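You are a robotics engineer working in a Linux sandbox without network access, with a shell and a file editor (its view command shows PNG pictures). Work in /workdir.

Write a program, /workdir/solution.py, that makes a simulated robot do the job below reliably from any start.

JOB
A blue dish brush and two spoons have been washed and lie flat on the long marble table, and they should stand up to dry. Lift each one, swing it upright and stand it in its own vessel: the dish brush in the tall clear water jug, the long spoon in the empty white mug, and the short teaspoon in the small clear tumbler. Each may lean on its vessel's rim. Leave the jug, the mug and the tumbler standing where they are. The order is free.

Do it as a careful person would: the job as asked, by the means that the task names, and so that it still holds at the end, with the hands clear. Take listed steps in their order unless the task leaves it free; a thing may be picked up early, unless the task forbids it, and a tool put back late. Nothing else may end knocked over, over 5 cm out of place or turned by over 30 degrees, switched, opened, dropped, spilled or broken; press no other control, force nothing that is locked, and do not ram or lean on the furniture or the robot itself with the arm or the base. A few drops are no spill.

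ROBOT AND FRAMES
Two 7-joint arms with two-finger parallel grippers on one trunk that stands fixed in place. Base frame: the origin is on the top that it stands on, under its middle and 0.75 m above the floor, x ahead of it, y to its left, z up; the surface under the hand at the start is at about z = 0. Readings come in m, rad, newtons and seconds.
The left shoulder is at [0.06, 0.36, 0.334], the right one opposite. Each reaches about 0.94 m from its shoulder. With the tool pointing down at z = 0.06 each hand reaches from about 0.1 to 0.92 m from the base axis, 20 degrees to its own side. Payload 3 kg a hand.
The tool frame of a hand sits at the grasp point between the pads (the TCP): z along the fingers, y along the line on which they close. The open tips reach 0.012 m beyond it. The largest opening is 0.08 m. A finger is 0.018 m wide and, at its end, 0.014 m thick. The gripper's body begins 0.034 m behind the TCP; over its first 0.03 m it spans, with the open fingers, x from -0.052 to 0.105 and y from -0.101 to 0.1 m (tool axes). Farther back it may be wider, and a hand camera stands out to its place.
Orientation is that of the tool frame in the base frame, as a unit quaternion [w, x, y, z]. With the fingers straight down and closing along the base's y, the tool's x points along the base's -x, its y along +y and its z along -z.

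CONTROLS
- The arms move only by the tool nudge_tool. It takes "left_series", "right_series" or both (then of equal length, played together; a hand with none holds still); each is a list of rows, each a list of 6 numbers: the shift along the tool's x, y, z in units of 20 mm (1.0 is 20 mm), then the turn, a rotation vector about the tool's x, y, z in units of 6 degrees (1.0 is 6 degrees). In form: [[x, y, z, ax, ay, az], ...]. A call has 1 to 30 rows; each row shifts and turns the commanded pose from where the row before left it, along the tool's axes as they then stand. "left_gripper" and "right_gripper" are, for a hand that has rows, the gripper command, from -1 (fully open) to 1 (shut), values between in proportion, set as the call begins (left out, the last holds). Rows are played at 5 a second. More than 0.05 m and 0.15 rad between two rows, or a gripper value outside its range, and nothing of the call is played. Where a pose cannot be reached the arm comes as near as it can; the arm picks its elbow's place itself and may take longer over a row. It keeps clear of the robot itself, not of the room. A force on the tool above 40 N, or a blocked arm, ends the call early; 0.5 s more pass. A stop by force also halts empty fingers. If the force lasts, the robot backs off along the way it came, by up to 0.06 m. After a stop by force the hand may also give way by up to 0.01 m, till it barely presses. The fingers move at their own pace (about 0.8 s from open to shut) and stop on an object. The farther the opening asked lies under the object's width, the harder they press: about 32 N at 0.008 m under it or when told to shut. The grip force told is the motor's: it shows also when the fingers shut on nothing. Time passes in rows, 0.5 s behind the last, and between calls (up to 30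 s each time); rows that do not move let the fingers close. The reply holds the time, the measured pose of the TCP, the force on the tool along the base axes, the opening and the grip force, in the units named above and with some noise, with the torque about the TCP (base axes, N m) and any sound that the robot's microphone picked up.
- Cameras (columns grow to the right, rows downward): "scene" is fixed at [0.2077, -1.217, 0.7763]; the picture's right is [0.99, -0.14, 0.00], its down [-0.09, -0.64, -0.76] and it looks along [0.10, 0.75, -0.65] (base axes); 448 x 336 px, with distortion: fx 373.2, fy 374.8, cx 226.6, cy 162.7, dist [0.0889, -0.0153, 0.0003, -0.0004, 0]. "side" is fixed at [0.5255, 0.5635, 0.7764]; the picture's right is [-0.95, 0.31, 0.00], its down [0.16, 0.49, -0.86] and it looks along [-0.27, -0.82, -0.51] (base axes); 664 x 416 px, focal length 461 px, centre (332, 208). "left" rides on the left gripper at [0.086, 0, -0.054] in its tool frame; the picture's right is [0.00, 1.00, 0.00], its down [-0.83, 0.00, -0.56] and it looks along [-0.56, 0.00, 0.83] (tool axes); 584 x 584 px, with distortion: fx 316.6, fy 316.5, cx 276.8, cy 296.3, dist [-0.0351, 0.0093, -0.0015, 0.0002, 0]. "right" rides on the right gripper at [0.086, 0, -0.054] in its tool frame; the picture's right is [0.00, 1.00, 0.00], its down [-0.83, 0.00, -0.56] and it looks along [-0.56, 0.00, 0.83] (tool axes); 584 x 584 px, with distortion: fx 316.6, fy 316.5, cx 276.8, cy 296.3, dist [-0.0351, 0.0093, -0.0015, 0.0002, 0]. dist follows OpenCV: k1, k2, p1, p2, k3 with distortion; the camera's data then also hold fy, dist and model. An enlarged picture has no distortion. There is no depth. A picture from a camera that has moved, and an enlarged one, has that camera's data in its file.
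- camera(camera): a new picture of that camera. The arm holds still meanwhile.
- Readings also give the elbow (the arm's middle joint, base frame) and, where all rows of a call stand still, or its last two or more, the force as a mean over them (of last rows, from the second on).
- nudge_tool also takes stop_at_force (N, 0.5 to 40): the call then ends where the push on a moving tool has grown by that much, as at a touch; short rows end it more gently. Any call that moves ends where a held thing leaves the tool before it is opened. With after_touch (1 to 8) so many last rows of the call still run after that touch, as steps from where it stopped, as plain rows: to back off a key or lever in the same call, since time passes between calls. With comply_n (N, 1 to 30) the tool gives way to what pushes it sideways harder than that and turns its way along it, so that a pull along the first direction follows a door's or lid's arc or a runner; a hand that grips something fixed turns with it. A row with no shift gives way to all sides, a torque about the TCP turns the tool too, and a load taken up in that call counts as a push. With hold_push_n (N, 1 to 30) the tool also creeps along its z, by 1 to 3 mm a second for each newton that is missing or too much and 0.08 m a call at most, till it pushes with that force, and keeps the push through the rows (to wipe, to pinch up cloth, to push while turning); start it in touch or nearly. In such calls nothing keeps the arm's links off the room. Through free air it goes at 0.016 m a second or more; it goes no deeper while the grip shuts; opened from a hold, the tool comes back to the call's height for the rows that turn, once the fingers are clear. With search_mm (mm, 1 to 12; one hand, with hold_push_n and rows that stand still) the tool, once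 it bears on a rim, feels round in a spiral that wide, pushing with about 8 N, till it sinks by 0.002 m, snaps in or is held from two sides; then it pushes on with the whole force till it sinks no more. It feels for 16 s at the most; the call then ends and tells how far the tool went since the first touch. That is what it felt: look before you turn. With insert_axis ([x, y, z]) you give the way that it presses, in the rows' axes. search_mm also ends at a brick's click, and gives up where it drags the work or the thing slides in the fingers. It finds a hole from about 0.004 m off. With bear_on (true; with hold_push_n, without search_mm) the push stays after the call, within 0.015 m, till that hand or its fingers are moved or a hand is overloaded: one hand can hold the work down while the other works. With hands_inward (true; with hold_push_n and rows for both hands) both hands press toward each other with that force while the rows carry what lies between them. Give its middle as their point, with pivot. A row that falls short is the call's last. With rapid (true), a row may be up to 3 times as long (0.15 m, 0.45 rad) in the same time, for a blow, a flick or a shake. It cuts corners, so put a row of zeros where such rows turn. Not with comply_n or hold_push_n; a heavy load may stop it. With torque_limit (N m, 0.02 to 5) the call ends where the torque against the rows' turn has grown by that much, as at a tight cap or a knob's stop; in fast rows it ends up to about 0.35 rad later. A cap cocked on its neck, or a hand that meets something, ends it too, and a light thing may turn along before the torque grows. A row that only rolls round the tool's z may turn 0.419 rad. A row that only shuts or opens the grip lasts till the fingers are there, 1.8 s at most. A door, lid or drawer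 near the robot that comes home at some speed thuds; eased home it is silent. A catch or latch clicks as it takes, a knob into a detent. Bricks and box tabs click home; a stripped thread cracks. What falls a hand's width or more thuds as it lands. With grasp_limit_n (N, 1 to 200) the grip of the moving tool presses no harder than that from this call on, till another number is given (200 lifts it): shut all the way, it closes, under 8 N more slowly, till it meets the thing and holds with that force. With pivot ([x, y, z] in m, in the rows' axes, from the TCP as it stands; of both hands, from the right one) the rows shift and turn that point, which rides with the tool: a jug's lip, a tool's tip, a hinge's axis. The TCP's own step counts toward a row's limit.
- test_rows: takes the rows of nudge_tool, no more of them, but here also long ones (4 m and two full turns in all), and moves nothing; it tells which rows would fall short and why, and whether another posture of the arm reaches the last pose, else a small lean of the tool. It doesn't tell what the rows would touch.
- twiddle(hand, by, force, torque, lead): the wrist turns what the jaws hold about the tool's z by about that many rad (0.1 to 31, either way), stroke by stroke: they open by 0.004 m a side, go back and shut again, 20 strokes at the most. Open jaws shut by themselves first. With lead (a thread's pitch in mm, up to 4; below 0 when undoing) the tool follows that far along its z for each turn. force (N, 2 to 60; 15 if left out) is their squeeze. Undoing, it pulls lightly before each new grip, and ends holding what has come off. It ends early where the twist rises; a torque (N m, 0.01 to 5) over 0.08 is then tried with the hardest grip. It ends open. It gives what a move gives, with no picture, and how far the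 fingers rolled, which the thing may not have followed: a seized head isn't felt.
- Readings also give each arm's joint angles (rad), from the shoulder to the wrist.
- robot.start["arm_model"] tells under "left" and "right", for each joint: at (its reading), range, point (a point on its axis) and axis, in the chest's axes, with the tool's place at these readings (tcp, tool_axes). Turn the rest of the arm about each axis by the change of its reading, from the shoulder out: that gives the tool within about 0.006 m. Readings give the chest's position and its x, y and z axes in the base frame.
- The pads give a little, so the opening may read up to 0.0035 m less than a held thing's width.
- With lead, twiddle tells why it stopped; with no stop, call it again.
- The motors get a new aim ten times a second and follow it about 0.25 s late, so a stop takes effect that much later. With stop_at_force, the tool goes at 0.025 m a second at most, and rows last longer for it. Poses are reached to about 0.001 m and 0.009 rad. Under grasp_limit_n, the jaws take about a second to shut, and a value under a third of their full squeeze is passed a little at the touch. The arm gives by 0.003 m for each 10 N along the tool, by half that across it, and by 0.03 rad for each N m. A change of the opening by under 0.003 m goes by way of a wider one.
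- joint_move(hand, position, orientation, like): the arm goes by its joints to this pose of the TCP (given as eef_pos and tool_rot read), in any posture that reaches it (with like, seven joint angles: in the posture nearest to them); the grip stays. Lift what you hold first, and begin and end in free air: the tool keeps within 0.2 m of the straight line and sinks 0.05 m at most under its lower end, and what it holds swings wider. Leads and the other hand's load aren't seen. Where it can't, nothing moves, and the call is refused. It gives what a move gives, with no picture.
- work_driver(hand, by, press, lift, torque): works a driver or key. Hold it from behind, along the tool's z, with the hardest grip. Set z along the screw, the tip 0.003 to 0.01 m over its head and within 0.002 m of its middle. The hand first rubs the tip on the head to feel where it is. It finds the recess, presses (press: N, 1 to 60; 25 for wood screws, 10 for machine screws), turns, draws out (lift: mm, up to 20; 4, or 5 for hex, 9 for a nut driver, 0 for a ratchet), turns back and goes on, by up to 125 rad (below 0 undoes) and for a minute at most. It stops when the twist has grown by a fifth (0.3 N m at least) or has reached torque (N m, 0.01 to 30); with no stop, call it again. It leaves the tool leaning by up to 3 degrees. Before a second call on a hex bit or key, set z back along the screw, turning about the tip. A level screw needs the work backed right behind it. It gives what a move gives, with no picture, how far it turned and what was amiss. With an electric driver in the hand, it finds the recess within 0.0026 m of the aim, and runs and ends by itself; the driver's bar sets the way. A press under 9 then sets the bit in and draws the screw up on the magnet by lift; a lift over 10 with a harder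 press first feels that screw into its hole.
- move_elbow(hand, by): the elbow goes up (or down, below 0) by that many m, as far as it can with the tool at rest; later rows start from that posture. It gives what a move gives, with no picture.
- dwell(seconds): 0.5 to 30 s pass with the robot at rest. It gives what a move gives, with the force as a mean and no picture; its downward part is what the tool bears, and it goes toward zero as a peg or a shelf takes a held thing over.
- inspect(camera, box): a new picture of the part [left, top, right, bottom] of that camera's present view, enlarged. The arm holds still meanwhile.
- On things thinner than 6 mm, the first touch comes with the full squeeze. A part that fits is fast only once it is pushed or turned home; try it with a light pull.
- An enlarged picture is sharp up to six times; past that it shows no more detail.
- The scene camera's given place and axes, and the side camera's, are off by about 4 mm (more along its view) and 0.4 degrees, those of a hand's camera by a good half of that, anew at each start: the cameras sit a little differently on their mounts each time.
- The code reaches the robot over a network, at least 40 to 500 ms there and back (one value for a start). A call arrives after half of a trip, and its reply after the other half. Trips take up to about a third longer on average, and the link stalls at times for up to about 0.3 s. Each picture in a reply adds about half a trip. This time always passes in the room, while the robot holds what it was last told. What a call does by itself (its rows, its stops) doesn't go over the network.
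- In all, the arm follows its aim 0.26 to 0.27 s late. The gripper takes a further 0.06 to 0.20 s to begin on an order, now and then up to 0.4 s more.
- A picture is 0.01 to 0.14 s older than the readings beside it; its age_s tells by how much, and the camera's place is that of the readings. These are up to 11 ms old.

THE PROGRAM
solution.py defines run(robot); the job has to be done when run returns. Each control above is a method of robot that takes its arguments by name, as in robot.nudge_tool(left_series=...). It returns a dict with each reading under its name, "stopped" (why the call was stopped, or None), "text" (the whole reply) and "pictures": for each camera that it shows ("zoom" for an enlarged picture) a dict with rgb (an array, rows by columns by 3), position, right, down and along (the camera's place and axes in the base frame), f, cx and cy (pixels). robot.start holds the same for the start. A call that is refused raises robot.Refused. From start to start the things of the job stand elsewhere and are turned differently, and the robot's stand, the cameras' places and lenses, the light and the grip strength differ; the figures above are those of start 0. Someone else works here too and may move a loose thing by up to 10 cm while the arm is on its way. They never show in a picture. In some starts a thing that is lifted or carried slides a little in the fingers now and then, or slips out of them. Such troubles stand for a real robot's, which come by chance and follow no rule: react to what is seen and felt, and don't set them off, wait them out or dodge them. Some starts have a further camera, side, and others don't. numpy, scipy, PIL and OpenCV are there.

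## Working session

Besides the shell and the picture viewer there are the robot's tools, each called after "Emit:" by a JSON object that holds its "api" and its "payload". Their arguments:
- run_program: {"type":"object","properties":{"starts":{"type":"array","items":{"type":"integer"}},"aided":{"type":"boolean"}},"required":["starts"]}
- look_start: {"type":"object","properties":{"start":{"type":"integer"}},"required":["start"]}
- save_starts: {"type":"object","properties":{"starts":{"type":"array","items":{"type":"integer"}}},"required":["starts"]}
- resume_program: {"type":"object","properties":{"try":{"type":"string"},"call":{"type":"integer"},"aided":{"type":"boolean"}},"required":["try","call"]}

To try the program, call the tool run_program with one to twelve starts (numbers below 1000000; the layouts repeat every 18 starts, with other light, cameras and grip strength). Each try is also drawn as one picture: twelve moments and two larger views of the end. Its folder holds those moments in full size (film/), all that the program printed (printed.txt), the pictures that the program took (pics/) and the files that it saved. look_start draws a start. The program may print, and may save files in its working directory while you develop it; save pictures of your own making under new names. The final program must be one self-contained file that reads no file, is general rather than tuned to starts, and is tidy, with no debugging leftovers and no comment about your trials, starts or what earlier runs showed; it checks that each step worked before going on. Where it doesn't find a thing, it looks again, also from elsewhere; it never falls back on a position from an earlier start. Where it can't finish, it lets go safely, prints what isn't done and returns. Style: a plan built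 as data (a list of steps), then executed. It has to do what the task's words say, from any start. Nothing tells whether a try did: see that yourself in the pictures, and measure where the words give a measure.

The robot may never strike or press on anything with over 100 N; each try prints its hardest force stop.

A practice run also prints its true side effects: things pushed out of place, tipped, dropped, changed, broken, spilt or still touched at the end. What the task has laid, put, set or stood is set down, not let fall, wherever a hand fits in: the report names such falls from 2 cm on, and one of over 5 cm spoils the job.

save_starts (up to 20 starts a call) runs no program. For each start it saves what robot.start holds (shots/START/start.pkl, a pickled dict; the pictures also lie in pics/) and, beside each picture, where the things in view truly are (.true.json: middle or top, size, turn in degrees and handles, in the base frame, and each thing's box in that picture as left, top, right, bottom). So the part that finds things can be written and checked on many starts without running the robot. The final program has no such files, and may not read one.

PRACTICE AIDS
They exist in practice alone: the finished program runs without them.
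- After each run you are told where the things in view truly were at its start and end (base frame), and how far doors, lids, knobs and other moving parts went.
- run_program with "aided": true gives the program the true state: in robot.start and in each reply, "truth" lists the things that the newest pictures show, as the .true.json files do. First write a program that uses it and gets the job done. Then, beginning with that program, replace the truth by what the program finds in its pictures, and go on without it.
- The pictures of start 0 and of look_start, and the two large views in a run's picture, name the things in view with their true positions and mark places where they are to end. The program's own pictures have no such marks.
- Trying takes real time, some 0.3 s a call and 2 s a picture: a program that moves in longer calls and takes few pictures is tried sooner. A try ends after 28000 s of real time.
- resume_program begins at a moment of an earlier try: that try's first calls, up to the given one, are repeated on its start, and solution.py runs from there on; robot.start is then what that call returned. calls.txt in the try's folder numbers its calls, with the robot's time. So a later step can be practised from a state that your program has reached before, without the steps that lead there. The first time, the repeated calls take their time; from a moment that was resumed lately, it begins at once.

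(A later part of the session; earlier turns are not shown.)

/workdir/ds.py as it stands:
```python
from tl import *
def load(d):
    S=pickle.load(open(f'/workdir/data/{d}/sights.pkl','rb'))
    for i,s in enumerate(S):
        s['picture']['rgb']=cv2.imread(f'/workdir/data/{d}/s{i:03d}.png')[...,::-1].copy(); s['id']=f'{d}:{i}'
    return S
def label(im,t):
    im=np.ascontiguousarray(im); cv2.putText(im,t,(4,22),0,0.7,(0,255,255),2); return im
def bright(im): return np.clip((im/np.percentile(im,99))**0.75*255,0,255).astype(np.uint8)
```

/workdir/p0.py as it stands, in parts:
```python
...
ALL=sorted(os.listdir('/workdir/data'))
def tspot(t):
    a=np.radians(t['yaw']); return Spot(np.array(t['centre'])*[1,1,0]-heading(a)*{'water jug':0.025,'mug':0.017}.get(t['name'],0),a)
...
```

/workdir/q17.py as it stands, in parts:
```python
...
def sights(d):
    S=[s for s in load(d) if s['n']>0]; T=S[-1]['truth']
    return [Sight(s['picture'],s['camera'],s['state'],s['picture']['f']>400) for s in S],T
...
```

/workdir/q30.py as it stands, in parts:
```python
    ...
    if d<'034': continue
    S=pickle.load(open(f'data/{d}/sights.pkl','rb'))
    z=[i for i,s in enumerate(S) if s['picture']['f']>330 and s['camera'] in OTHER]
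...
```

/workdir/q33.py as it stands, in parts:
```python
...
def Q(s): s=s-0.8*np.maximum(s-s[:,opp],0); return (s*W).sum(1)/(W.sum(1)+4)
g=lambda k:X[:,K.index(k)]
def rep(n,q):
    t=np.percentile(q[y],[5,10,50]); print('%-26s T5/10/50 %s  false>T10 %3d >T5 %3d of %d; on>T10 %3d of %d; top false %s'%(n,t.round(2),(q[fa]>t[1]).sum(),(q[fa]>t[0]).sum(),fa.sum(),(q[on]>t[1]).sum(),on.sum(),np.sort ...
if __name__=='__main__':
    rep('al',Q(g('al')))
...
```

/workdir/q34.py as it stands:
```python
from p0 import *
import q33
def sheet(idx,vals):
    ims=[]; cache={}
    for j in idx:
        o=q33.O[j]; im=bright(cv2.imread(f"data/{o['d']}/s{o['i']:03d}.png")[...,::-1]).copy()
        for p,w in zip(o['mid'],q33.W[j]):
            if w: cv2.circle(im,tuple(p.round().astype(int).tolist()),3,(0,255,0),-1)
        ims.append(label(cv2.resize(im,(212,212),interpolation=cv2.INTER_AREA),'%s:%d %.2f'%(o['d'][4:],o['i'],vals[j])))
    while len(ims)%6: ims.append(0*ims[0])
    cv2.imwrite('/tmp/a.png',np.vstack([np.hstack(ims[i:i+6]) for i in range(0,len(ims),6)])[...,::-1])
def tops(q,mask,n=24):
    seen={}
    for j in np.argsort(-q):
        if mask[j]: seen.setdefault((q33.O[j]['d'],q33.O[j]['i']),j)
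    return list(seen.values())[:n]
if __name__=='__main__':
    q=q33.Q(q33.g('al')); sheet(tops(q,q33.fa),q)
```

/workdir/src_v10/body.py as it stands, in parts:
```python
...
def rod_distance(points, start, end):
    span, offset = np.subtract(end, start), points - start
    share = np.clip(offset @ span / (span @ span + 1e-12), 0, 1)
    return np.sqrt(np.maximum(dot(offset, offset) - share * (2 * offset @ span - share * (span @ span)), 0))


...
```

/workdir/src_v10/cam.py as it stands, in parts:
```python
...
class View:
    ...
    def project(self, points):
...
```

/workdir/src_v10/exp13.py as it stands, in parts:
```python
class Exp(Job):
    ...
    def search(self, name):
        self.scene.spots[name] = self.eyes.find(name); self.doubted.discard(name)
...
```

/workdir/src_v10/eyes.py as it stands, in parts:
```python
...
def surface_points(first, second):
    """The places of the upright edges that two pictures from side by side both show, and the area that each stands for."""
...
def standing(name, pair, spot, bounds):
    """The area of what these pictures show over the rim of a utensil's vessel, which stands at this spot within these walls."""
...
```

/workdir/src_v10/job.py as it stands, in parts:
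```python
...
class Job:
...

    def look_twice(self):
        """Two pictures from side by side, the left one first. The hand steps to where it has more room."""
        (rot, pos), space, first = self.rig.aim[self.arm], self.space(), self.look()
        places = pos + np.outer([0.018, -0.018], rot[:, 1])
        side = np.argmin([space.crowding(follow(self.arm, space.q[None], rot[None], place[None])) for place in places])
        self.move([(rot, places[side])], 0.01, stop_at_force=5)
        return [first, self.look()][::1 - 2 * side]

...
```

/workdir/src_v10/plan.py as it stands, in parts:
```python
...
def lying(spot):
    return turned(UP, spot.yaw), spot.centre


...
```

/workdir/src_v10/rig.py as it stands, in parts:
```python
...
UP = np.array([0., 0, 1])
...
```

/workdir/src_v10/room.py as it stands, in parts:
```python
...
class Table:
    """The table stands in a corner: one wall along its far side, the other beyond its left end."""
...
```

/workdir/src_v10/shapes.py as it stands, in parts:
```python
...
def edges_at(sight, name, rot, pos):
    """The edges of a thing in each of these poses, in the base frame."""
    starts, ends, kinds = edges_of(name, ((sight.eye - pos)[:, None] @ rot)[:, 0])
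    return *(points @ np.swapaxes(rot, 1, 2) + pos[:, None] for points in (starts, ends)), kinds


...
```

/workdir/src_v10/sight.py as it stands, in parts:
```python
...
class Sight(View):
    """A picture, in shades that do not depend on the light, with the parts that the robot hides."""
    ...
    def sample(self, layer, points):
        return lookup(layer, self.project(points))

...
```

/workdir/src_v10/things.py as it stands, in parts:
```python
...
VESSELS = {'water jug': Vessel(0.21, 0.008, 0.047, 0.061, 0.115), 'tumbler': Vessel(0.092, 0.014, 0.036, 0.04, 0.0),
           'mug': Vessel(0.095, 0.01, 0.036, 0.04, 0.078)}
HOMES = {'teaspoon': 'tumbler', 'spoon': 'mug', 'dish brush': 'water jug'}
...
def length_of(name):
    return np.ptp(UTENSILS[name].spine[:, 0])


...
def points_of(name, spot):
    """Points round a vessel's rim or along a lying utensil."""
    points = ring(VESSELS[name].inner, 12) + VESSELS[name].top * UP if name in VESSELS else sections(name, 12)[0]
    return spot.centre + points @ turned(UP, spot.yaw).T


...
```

View /tmp/a.png

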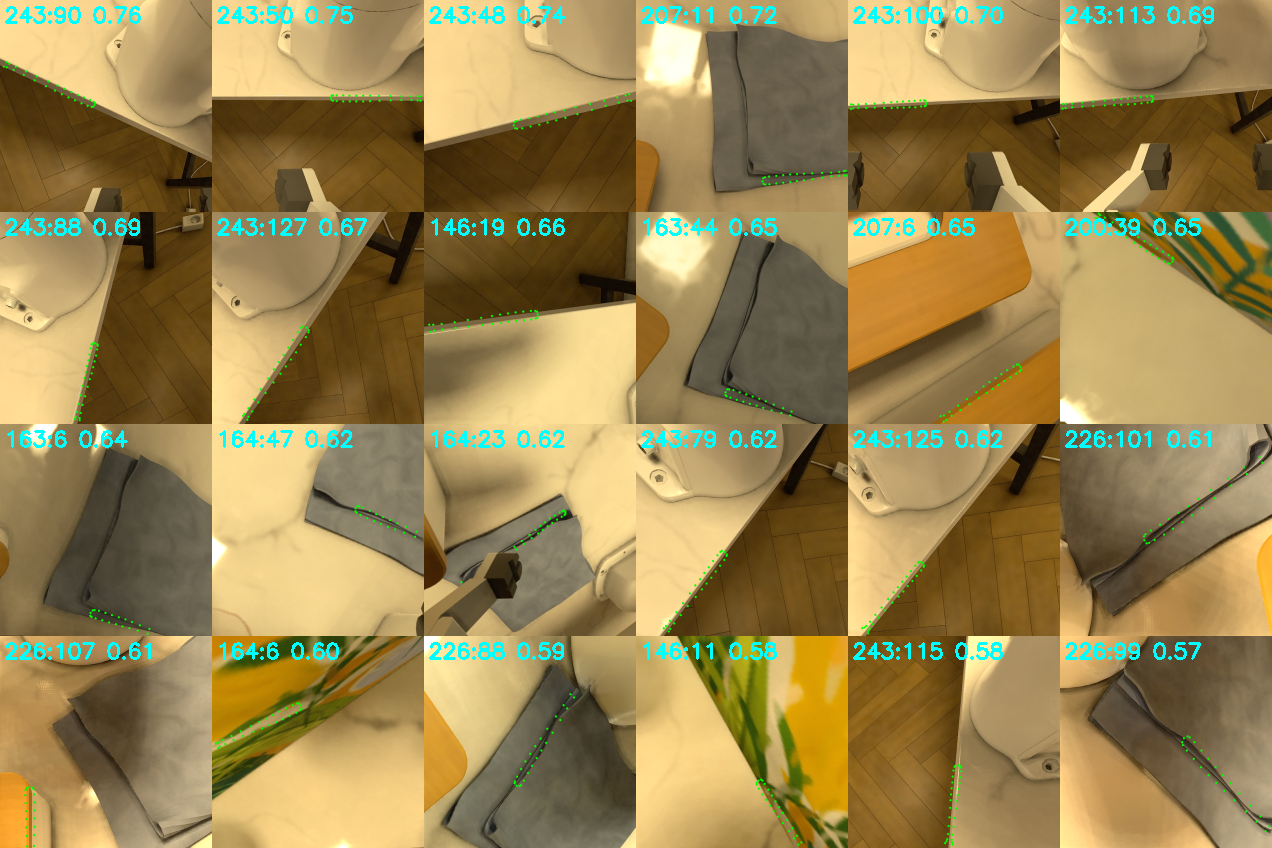

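```bash
cd /workdir; cat > q35.py <<'E'
from q33 import *
import cv2,itertools
ref={}
for o in O:
    k=(o['d'],o['i'])
    if k not in ref:
        c=np.log(cv2.GaussianBlur(cv2.imread(f"data/{o['d']}/s{o['i']:03d}.png").astype(np.float32),(0,0),.7)+6).mean(-1); ref[k]=np.percentile(c,[75,90,97])
R=np.array([ref[o['d'],o['i']] for o in O]); L4=np.array([o['P'][:,8,0] for o in O]); L2=np.array([o['P'][:,6,0] for o in O])
if __name__=='__main__':
  for j,p in enumerate((75,90,97)):
    for L,n in((L4,'L4'),(L2,'L2')):
        d=Q(L-R[:,j:j+1]); print(p,n,'true',np.percentile(d[y],[0,2,5,25,50]).round(2),'false(al>.5)',np.percentile(d[fa&(Q(g('al'))>.5)],[25,50,75,90,100]).round(2))
  for j in (0,1):
    for off in (0.3,0.5):
      for w in (0.5,1):
        for wi in (0,0.5,1):
            rep(f'p{j} off{off} w{w} wi{wi}',Q(g('al')+w*np.clip(L4-R[:,j:j+1]+off,-1,0)-wi*(g('i2')-0.45)))
E
python3 q35.py
```

```text
75 L4 true [-1.23 -0.95 -0.8  -0.6  -0.49] false(al>.5) [-1.22 -0.94 -0.63 -0.52 -0.1 ]
75 L2 true [-1.18 -1.12 -1.02 -0.74 -0.64] false(al>.5) [-1.19 -0.92 -0.7  -0.55 -0.11]
90 L4 true [-1.28 -1.14 -0.94 -0.74 -0.6 ] false(al>.5) [-1.38 -1.07 -0.8  -0.64 -0.21]
90 L2 true [-1.29 -1.26 -1.13 -0.88 -0.76] false(al>.5) [-1.37 -1.03 -0.83 -0.66 -0.21]
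97 L4 true [-1.59 -1.41 -1.32 -0.9  -0.73] false(al>.5) [-1.43 -1.22 -0.98 -0.71 -0.28]
97 L2 true [-1.9  -1.51 -1.37 -1.09 -0.88] false(al>.5) [-1.42 -1.25 -0.95 -0.77 -0.29]
p0 off0.3 w0.5 wi0         T5/10/50 [0.27 0.32 0.44]  false>T10  80 >T5 117 of 375; on>T10 171 of 409; top false [0.55 0.56 0.6  0.61 0.62]
p0 off0.3 w0.5 wi0.5       T5/10/50 [0.22 0.28 0.4 ]  false>T10  22 >T5  43 of 375; on>T10 142 of 409; top false [0.36 0.37 0.4  0.42 0.44]
p0 off0.3 w0.5 wi1         T5/10/50 [0.16 0.21 0.33]  false>T10  14 >T5  24 of 375; on>T10 149 of 409; top false [0.26 0.27 0.27 0.28 0.41]
p0 off0.3 w1 wi0           T5/10/50 [0.07 0.14 0.35]  false>T10  84 >T5 111 of 375; on>T10 248 of 409; top false [0.5  0.51 0.57 0.58 0.61]
p0 off0.3 w1 wi0.5         T5/10/50 [0.02 0.1  0.31]  false>T10  54 >T5  86 of 375; on>T10 247 of 409; top false [0.31 0.34 0.39 0.4  0.4 ]
p0 off0.3 w1 wi1           T5/10/50 [-0.08  0.02  0.24]  false>T10  42 >T5  79 of 375; on>T10 265 of 409; top false [0.22 0.24 0.26 0.27 0.35]
p0 off0.5 w0.5 wi0         T5/10/50 [0.32 0.37 0.47]  false>T10  66 >T5 109 of 375; on>T10 158 of 409; top false [0.58 0.61 0.61 0.62 0.63]
p0 off0.5 w0.5 wi0.5       T5/10/50 [0.3  0.34 0.43]  false>T10  19 >T5  31 of 375; on>T10 116 of 409; top false [0.42 0.43 0.43 0.43 0.45]
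p0 off0.5 w0.5 wi1         T5/10/50 [0.21 0.26 0.37]  false>T10  15 >T5  28 of 375; on>T10 111 of 409; top false [0.31 0.31 0.31 0.33 0.43]
p0 off0.5 w1 wi0           T5/10/50 [0.19 0.25 0.42]  false>T10  85 >T5 107 of 375; on>T10 213 of 409; top false [0.53 0.58 0.6  0.61 0.61]
p0 off0.5 w1 wi0.5         T5/10/50 [0.12 0.18 0.38]  false>T10  61 >T5  95 of 375; on>T10 246 of 409; top false [0.38 0.38 0.4  0.43 0.43]
p0 off0.5 w1 wi1           T5/10/50 [0.04 0.09 0.32]  false>T10  49 >T5  73 of 375; on>T10 266 of 409; top false [0.27 0.28 0.29 0.31 0.38]
p1 off0.3 w0.5 wi0         T5/10/50 [0.2  0.26 0.4 ]  false>T10  93 >T5 124 of 375; on>T10 193 of 409; top false [0.48 0.48 0.48 0.5  0.6 ]
p1 off0.3 w0.5 wi0.5       T5/10/50 [0.16 0.23 0.36]  false>T10  31 >T5  59 of 375; on>T10 168 of 409; top false [0.29 0.29 0.3  0.33 0.39]
p1 off0.3 w0.5 wi1         T5/10/50 [0.08 0.16 0.29]  false>T10  10 >T5  43 of 375; on>T10 167 of 409; top false [0.22 0.23 0.24 0.27 0.33]
p1 off0.3 w1 wi0           T5/10/50 [-0.09  0.04  0.28]  false>T10  83 >T5 137 of 375; on>T10 259 of 409; top false [0.42 0.42 0.42 0.43 0.59]
p1 off0.3 w1 wi0.5         T5/10/50 [-0.16 -0.03  0.23]  false>T10  66 >T5 108 of 375; on>T10 283 of 409; top false [0.24 0.26 0.26 0.32 0.38]
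p1 off0.3 w1 wi1           T5/10/50 [-0.24 -0.11  0.14]  false>T10  52 >T5  97 of 375; on>T10 293 of 409; top false [0.17 0.2  0.2  0.22 0.25]
p1 off0.5 w0.5 wi0         T5/10/50 [0.27 0.33 0.45]  false>T10  75 >T5 120 of 375; on>T10 167 of 409; top false [0.54 0.55 0.56 0.56 0.61]
p1 off0.5 w0.5 wi0.5       T5/10/50 [0.22 0.3  0.41]  false>T10  22 >T5  55 of 375; on>T10 134 of 409; top false [0.35 0.35 0.36 0.38 0.4 ]
p1 off0.5 w0.5 wi1         T5/10/50 [0.14 0.22 0.33]  false>T10  15 >T5  40 of 375; on>T10 150 of 409; top false [0.26 0.27 0.27 0.29 0.39]
p1 off0.5 w1 wi0           T5/10/50 [0.06 0.16 0.38]  false>T10  85 >T5 118 of 375; on>T10 244 of 409; top false [0.46 0.48 0.49 0.5  0.61]
p1 off0.5 w1 wi0.5         T5/10/50 [-0.02  0.1   0.33]  false>T10  65 >T5 110 of 375; on>T10 267 of 409; top false [0.29 0.29 0.3  0.34 0.4 ]
p1 off0.5 w1 wi1           T5/10/50 [-0.09  0.02  0.26]  false>T10  46 >T5  92 of 375; on>T10 275 of 409; top false [0.24 0.24 0.24 0.28 0.31]
```

```bash
cd /workdir; cat > q36.py <<'E'
from q33 import *
import cv2
P=np.array([o['P'] for o in O]); n=np.array([o['nor'] for o in O])[:,:,None]
AL=P[...,2]*(2*n[...,0]**2-1)+P[...,3]*2*n.prod(-1); E=P[...,4]**2; along=np.sqrt(np.maximum(E-AL*(E+.007**2),1e-8)/2)
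ref={}
for o in O:
    k=(o['d'],o['i'])
    if k not in ref:
        c=np.log(cv2.GaussianBlur(cv2.imread(f"data/{o['d']}/s{o['i']:03d}.png").astype(np.float32),(0,0),.7)+6); l=c.mean(-1); ref[k]=np.median((c[...,0]-c[...,2])[l>np.percentile(l,60)])
B=P[...,1]-np.array([ref[o['d'],o['i']] for o in O])[:,None,None]
hi=fa&(Q(g('al'))>.42)
busy=lambda i,o=8:np.tanh(np.log(along[...,i]/along[...,o]))
if __name__=='__main__':
  for nme,f in [('busy%d'%i,busy(i)) for i in (0,1,2,3)]+[('abs%d'%i,np.log(along[...,i])) for i in (1,2)]+[('blue',-B[...,8]),('warm',B[...,8]),('absblue',-abs(B[...,8]+.08))]:
    d=Q(f); print(nme,'true',np.percentile(d[y],[0,2,5,25,50]).round(2),'false',np.percentile(d[hi],[10,25,50,75,90,100]).round(2))
  for w in (0.3,0.6,1):
    for wb in (0,1,2):
        rep(f'busy2 {w} blue {wb}',Q(g('al')+w*(busy(2)-.6)-wb*np.maximum(abs(B[...,8]+.08)-.15,0)))
E
python3 q36.py
```

```text
busy0 true [0.21 0.25 0.31 0.43 0.55] false [-0.4  -0.25 -0.02  0.31  0.56  0.74]
busy1 true [0.14 0.27 0.31 0.46 0.56] false [-0.33 -0.19  0.02  0.32  0.56  0.78]
busy2 true [0.1  0.22 0.33 0.46 0.55] false [-0.26 -0.1   0.07  0.33  0.53  0.76]
busy3 true [0.13 0.25 0.31 0.47 0.55] false [-0.19 -0.05  0.1   0.29  0.46  0.66]
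abs1 true [-4.16 -3.98 -3.85 -3.47 -3.25] false [-4.55 -4.32 -4.   -3.62 -3.4  -3.09]
abs2 true [-4.04 -3.94 -3.84 -3.54 -3.27] false [-4.52 -4.25 -4.   -3.72 -3.45 -3.23]
blue true [-0.08 -0.06 -0.05 -0.01  0.  ] false [-0.29 -0.09  0.08  0.1   0.13  0.67]
warm true [-0.15 -0.12 -0.11 -0.06 -0.04] false [-0.8  -0.75 -0.67 -0.    0.23  0.33]
absblue true [-0.17 -0.14 -0.13 -0.09 -0.07] false [-0.75 -0.7  -0.63 -0.37 -0.33 -0.07]
busy2 0.3 blue 0           T5/10/50 [0.39 0.42 0.55]  false>T10  92 >T5 108 of 375; on>T10 137 of 409; top false [0.62 0.64 0.66 0.66 0.7 ]
busy2 0.3 blue 1           T5/10/50 [0.39 0.42 0.55]  false>T10   8 >T5  12 of 375; on>T10 127 of 409; top false [0.5  0.55 0.58 0.59 0.65]
busy2 0.3 blue 2           T5/10/50 [0.39 0.41 0.55]  false>T10   6 >T5   7 of 375; on>T10 124 of 409; top false [0.5  0.55 0.57 0.59 0.64]
busy2 0.6 blue 0           T5/10/50 [0.36 0.43 0.57]  false>T10  53 >T5  77 of 375; on>T10 118 of 409; top false [0.64 0.7  0.71 0.73 0.78]
busy2 0.6 blue 1           T5/10/50 [0.36 0.43 0.57]  false>T10  10 >T5  20 of 375; on>T10 110 of 409; top false [0.54 0.54 0.6  0.63 0.7 ]
busy2 0.6 blue 2           T5/10/50 [0.36 0.4  0.57]  false>T10   6 >T5   7 of 375; on>T10 115 of 409; top false [0.51 0.54 0.6  0.62 0.69]
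busy2 1 blue 0             T5/10/50 [0.3  0.4  0.59]  false>T10  49 >T5  73 of 375; on>T10 116 of 409; top false [0.71 0.77 0.78 0.82 0.88]
busy2 1 blue 1             T5/10/50 [0.3  0.4  0.59]  false>T10  14 >T5  29 of 375; on>T10 113 of 409; top false [0.59 0.61 0.65 0.7  0.77]
busy2 1 blue 2             T5/10/50 [0.3  0.38 0.58]  false>T10   7 >T5  13 of 375; on>T10 112 of 409; top false [0.53 0.55 0.61 0.69 0.76]
```

```bash
cd /workdir; cat > q37.py <<'E'
from q36 import *
import q34
q=Q(g('al')-np.clip(2*(abs(B[...,8]+.08)-.15),0,1)); rep('L4',q)
q2=Q(g('al')-np.clip(2*(abs(B[...,6]+.08)-.15),0,1)); rep('L2',q2)
q2=Q(g('al')-np.clip(2*(abs(B[...,6]+.08)-.18),0,1)); rep('L2',q2)
q34.sheet(q34.tops(q2,fa,9)+q34.tops(q2,on,9)+q34.tops(-q2,y,6),q2/.66*1.1)
E
python3 q37.py
```

```text
L4                         T5/10/50 [0.38 0.41 0.51]  false>T10  10 >T5  12 of 375; on>T10 159 of 409; top false [0.48 0.51 0.55 0.57 0.59]
L2                         T5/10/50 [0.39 0.42 0.51]  false>T10  10 >T5  12 of 375; on>T10 136 of 409; top false [0.48 0.52 0.55 0.57 0.59]
L2                         T5/10/50 [0.39 0.42 0.51]  false>T10  10 >T5  12 of 375; on>T10 143 of 409; top false [0.48 0.52 0.55 0.58 0.6 ]
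```

View /tmp/a.png

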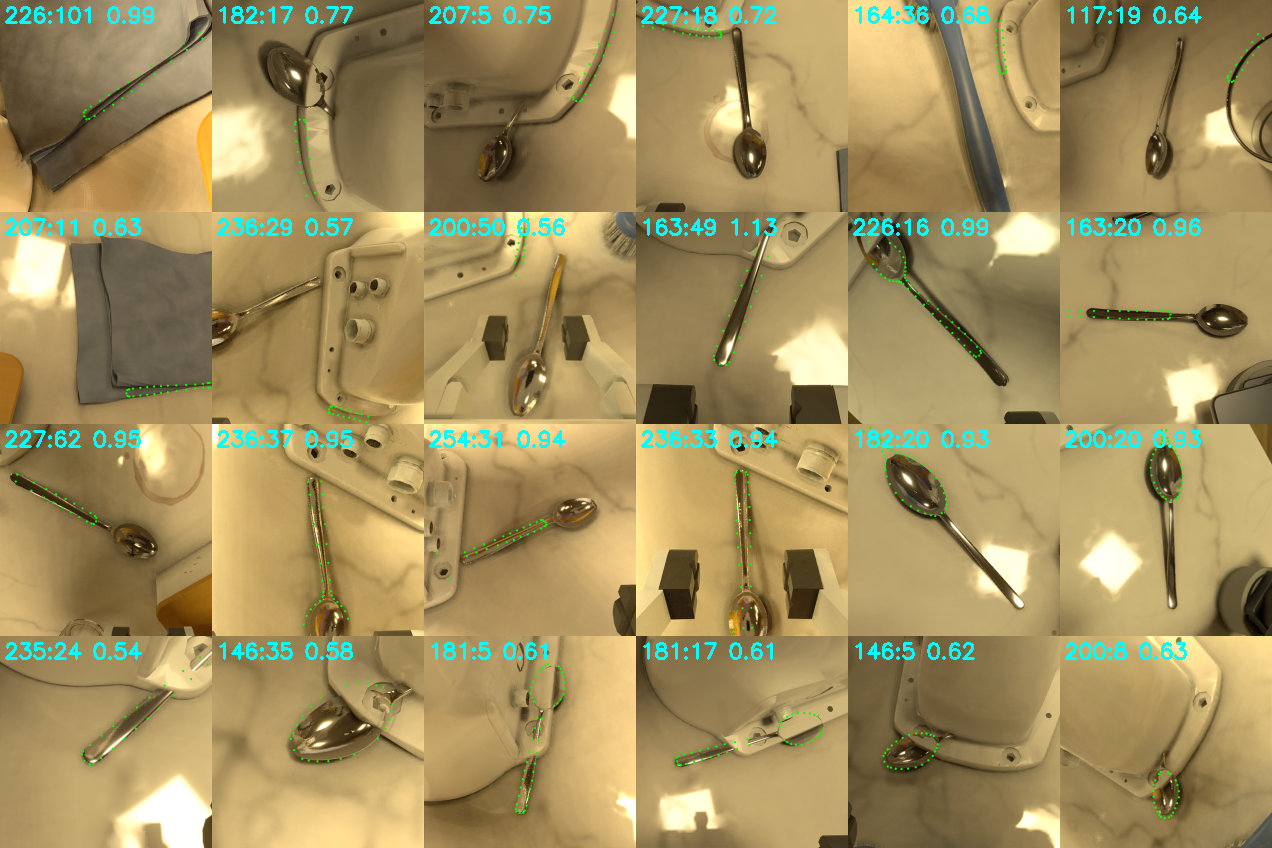

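```bash
cd /workdir; cat > q38.py <<'E'
from q36 import *
q=Q(g('al')-np.clip(2*(abs(B[...,6]+.08)-.15),0,1))/Q(g('al'))*np.array([o['q'] for o in O]); sh=W.mean(1)
for lo,hi in((.85,1.1),(.65,.85),(.45,.65),(0,.45)):
    m=(sh>lo)&(sh<=hi)
    print(lo,hi,'true',(m&y).sum(),np.sort(q[m&y])[:8].round(2),np.median(q[m&y]).round(2),'| on',(m&on).sum(),np.sort(q[m&on])[-5:].round(2),'| false',np.sort(q[m&fa])[-4:].round(2))
E
python3 q38.py
```

```text
0.85 1.1 true 16 [0.61 0.8  0.81 0.84 0.85 0.91 0.94 0.97] 1.0 | on 55 [0.69 0.73 0.78 0.82 0.89] | false [-0.12 -0.05 -0.01  0.02]
0.65 0.85 true 25 [0.53 0.54 0.61 0.66 0.68 0.71 0.72 0.72] 0.83 | on 32 [0.64 0.65 0.66 0.69 0.7 ] | false [-0.02  0.09  0.26  0.48]
0.45 0.65 true 66 [0.55 0.59 0.61 0.61 0.62 0.62 0.62 0.62] 0.74 | on 134 [0.83 0.84 0.84 0.84 0.85] | false [0.71 0.79 0.85 0.89]
0 0.45 true 18 [0.47 0.52 0.54 0.61 0.64 0.65 0.65 0.66] 0.66 | on 188 [0.85 0.86 0.88 0.9  1.02] | false [0.65 0.67 0.69 0.77]
```

```bash
cd /workdir; cat >> q38.py <<'E'
import q34
q34.sheet(q34.tops(q,on&(sh>.85),6)+q34.tops(-q,y&(sh>.65),6),q)
E
python3 q38.py >/dev/null
```

```text
(no output)
```

View /tmp/a.png

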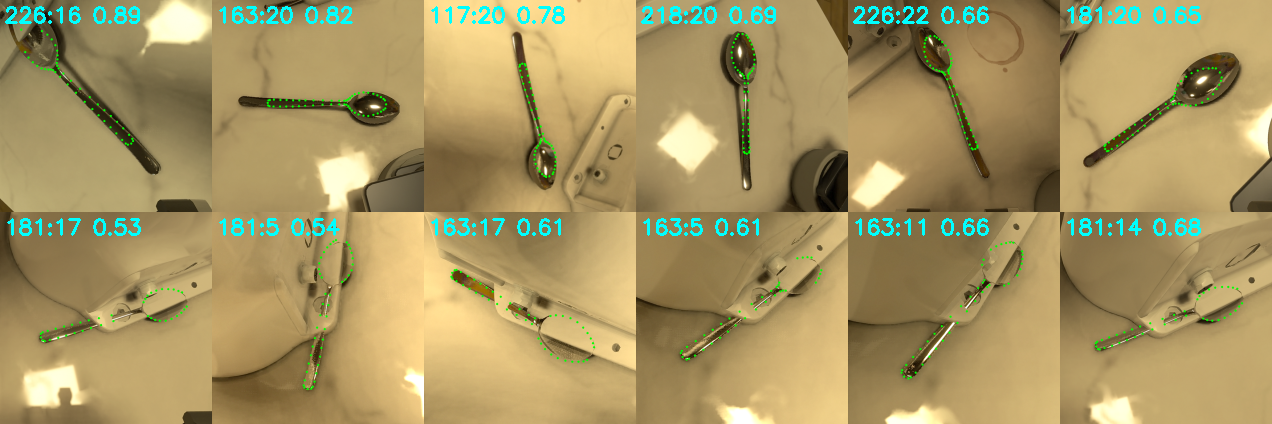

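```bash
cd /workdir; grep table runs/036_start243/notes.txt runs/036_start236/notes.txt| cut -c1-100; cat > q39.py <<'E'
from p0 import *
import re
def go(d,name,pairs):
    S=load(d); txt=[l for l in open('runs/%s_start%s/notes.txt'%tuple(d.split('_'))) if '] table' in l][0]
    tb=Table([float(x) for x in re.search(r'table \[([^]]*)\]',txt)[1].split()]); ims=[]
    for i in pairs:
        pair=[Sight(S[k]['picture'],S[k]['camera'],S[k]['state']) for k in (i-1,i)]
        if (pair[1].eye-pair[0].eye)@pair[0].axes[:,0]<0: pair=pair[::-1]
        spot=tspot(S[i]['truth'][HOMES[name]]); vessel=VESSELS[HOMES[name]]; p,a=surface_points(*pair)
        out,high=np.linalg.norm((p-spot.centre)[:,:2],axis=1)-vessel.inner,p[:,2]-vessel.top
        over=(high>0.006)&(out<0.012+0.8*high)&(p[:,2]<vessel.floor+length_of(name)+0.005); wall=np.minimum(p-tb.bounds[0],tb.bounds[1]-p)[:,:2].min(1)
        print(d,i,round(standing(name,pair,spot,tb.bounds)*1e6),'over',round(a[over].sum()*1e6),[round(a[over&(wall>w)].sum()*1e6) for w in (0,.005,.01,.015,.025)],'vessel-wall',np.minimum(spot.centre-tb.bounds[0],tb.bounds[1]-spot.centre)[:2].min().round(3),S[i]['truth'][name]['centre'],spot.centre,S[i]['truth'][name]['tilt'])
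        im=bright(pair[0].rgb).copy()
        for m,c in(((np.abs(high)<.15)&(out<.12),(0,0,255)),(over,(0,255,0))):
            q=pair[0].project(p[m]).round().astype(int).clip(0,583); im[q[:,1],q[:,0]]=c
        ims.append(cv2.resize(im,(420,420),interpolation=cv2.INTER_AREA))
    return ims
if __name__=='__main__':
    ims=go('036_243','spoon',[35,39,41])+go('036_236','teaspoon',[95,194,196])
    cv2.imwrite('/tmp/a.png',np.vstack([np.hstack(ims[i:i+3]) for i in range(0,len(ims),3)])[...,::-1])
E
python3 q39.py
```

```text
runs/036_start243/notes.txt:[37/10 42s 177M] table [-0.24  0.13  0.  ] [array([ 0.115, -0.026,  0.11
runs/036_start236/notes.txt:[32/10 45s 177M] table [-0.19 -0.02  0.  ] [array([ 0.116, -0.031,  0.11
036_243 35 18 over 5156 [899, 476, 249, 101, 18] vessel-wall 0.063 [-0.603, 0.55, 0.083] [-0.585  0.531  0.   ] 55
036_243 39 22 over 2532 [1758, 191, 148, 132, 115] vessel-wall 0.063 [-0.603, 0.55, 0.083] [-0.585  0.531  0.   ] 55
036_243 41 12 over 1988 [521, 60, 39, 38, 32] vessel-wall 0.063 [-0.603, 0.55, 0.083] [-0.585  0.531  0.   ] 55
036_236 95 34 over 62 [62, 62, 62, 62, 62] vessel-wall 0.129 [-0.454, 0.267, 0.007] [-0.469  0.181  0.   ] 13
036_236 194 46 over 48 [48, 48, 48, 48, 48] vessel-wall 0.129 [-0.475, 0.192, 0.068] [-0.469  0.181  0.   ] 55
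036_236 196 111 over 227 [227, 227, 227, 227, 227] vessel-wall 0.129 [-0.475, 0.192, 0.068] [-0.469  0.181  0.   ] 55
```

View /tmp/a.png

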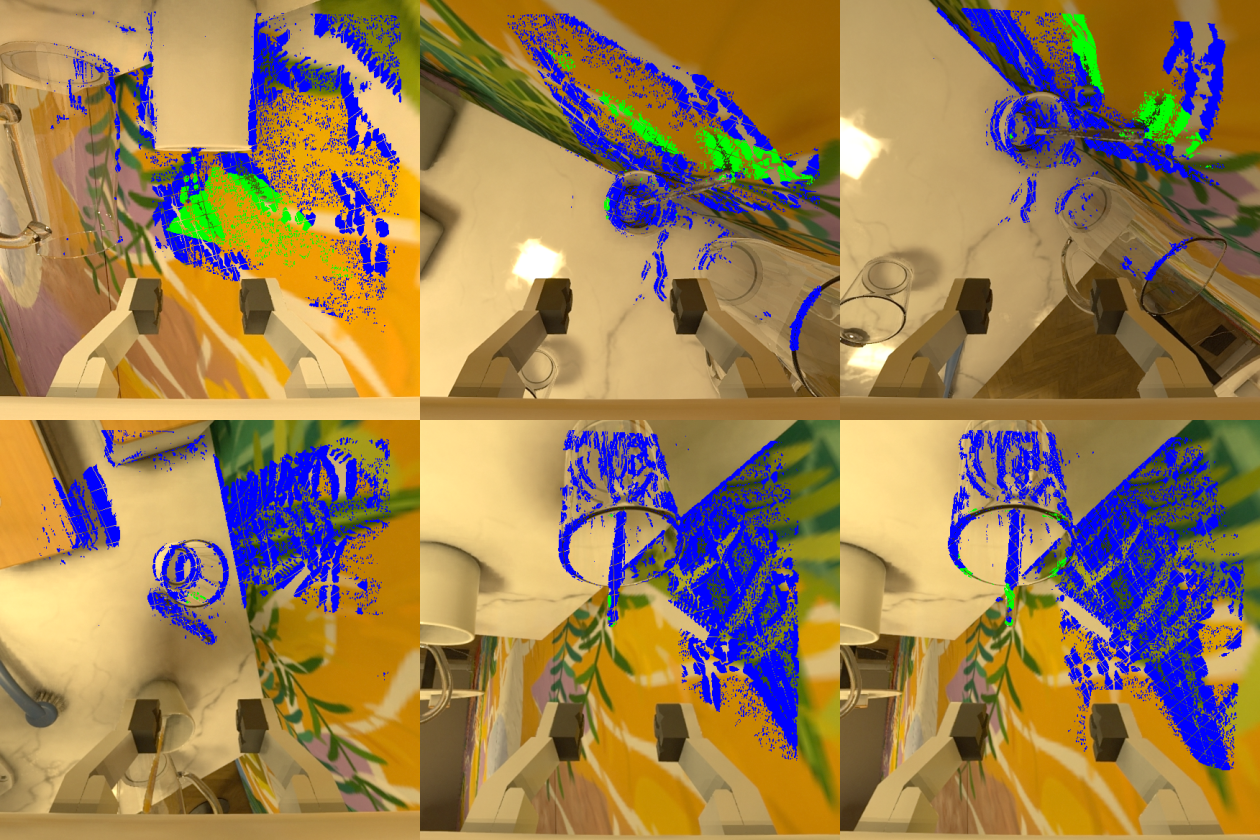

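```bash
cd /workdir; cat > q40.py <<'E'
from p0 import *
import re,pickle
out=[]
for d in ALL[int(sys.argv[1])::2]:
    S=pickle.load(open(f'data/{d}/sights.pkl','rb')); idx=[i for i,s in enumerate(S) if 'look_twice' in s['why']]
    if not idx: continue
    try: txt=[l for l in open('runs/%s_start%s/notes.txt'%tuple(d.split('_'))) if '] table' in l][0]
    except Exception as e: print(d,e); continue
    tb=Table([float(x) for x in re.search(r'table \[([^]]*)\]',txt)[1].split()]); S=load(d)
    for i in idx[1::2]:
        pair=[Sight(S[k]['picture'],S[k]['camera'],S[k]['state']) for k in (i-1,i)]
        if not 0.012<np.linalg.norm(pair[1].eye-pair[0].eye)<0.025: continue
        if (pair[1].eye-pair[0].eye)@pair[0].axes[:,0]<0: pair=pair[::-1]
        p,a=surface_points(*pair)
        for name in HOMES:
            T=S[i]['truth']
            if name not in T or HOMES[name] not in T: continue
            spot=tspot(T[HOMES[name]]); vessel=VESSELS[HOMES[name]]
            if pair[0].sample(pair[0].shown,points_of(HOMES[name],spot)).mean()<0.7 or np.linalg.norm(pair[0].eye-spot.centre-vessel.top*UP)>0.45: continue
            ok=np.linalg.norm((T[name]['centre']-spot.centre)[:2])<0.04 and T[name]['centre'][2]>0.04
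            m=np.linalg.norm((p-spot.centre)[:,:2],axis=1)<0.15
            rim=edges_at(pair[0],HOMES[name],*(part[None] for part in lying(spot)))[0][0,:32]
            off=np.min([rod_distance(pair[0].project(p[m]),*pair[0].project(e)) for e in zip(rim,np.roll(rim,1,0))],0)
            out.append(dict(d=d,i=i,name=name,ok=ok,own=S[i]['task']==name,p=p[m]-spot.centre,a=a[m],off=off,wall=np.minimum(p[m]-tb.bounds[0],tb.bounds[1]-p[m])[:,:2].min(1),first='release' in S[i]['why']))
pickle.dump(out,open('st%s.pkl'%sys.argv[1],'wb')); print(len(out))
E
export OMP_NUM_THREADS=1; (python3 q40.py 0 > /tmp/o0 2>&1 &) ; time python3 q40.py 1 | tail -3; sleep 8; tail -3 /tmp/o0
cat > q41.py <<'E'
from p0 import *
import pickle
O=pickle.load(open('st0.pkl','rb'))+pickle.load(open('st1.pkl','rb'))
def area(o,deep,inset):
    v=VESSELS[HOMES[o['name']]]; p=o['p']; out,high=np.linalg.norm(p[:,:2],axis=1)-v.inner,p[:,2]-v.top
    over=(high>0.006)&(out<0.012+0.8*high)&(p[:,2]<v.floor+length_of(o['name'])+0.005)
    over|=(high>-deep)&(high<=0.006)&(out<-inset)
    return round(1e6*o['a'][over&(o['off']>9)&(o['wall']>0.025)].sum())
for name in HOMES:
  for deep,inset in((-1,0),(0.02,0.006),(0.03,0.01),(0.04,0.012)):
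    P=sorted(area(o,deep,inset) for o in O if o['name']==name and o['ok'] and o['own']); N=sorted(area(o,deep,inset) for o in O if o['name']==name and not o['ok'])
    print(name,deep,inset,len(P),P[:9],P[len(P)//2],'| neg',len(N),N[-6:])
E
python3 q41.py
```

```text
60
84
teaspoon -1 0 32 [0, 1, 41, 46, 57, 63, 85, 94, 103] 162 | neg 16 [4, 5, 10, 24, 34, 39]
teaspoon 0.02 0.006 32 [41, 56, 62, 86, 165, 180, 202, 210, 218] 346 | neg 16 [21, 28, 37, 39, 46, 52]
teaspoon 0.03 0.01 32 [41, 60, 105, 108, 164, 250, 269, 271, 294] 373 | neg 16 [11, 13, 19, 37, 38, 39]
teaspoon 0.04 0.012 32 [50, 84, 108, 110, 164, 297, 301, 315, 321] 425 | neg 16 [12, 13, 15, 34, 38, 39]
spoon -1 0 26 [12, 18, 22, 26, 107, 195, 202, 216, 242] 410 | neg 11 [2, 4, 5, 30, 34, 46]
spoon 0.02 0.006 26 [15, 18, 26, 74, 196, 245, 358, 390, 404] 532 | neg 11 [18, 32, 34, 62, 66, 83]
spoon 0.03 0.01 26 [16, 18, 26, 108, 161, 195, 353, 392, 399] 517 | neg 11 [28, 30, 39, 57, 60, 61]
spoon 0.04 0.012 26 [18, 26, 139, 143, 168, 195, 347, 368, 378] 579 | neg 11 [37, 45, 46, 49, 49, 82]
dish brush -1 0 21 [177, 187, 191, 193, 197, 197, 199, 205, 207] 222 | neg 15 [14, 16, 19, 25, 31, 96]
dish brush 0.02 0.006 21 [198, 199, 216, 239, 283, 298, 314, 315, 333] 351 | neg 15 [86, 100, 116, 157, 177, 368]
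dish brush 0.03 0.01 21 [192, 218, 222, 230, 242, 252, 277, 289, 328] 340 | neg 15 [112, 138, 143, 174, 230, 334]
dish brush 0.04 0.012 21 [189, 230, 235, 249, 252, 266, 301, 301, 304] 328 | neg 15 [132, 203, 214, 248, 249, 263]
real	0m26.633s
user	0m22.182s
sys	0m1.626s
```

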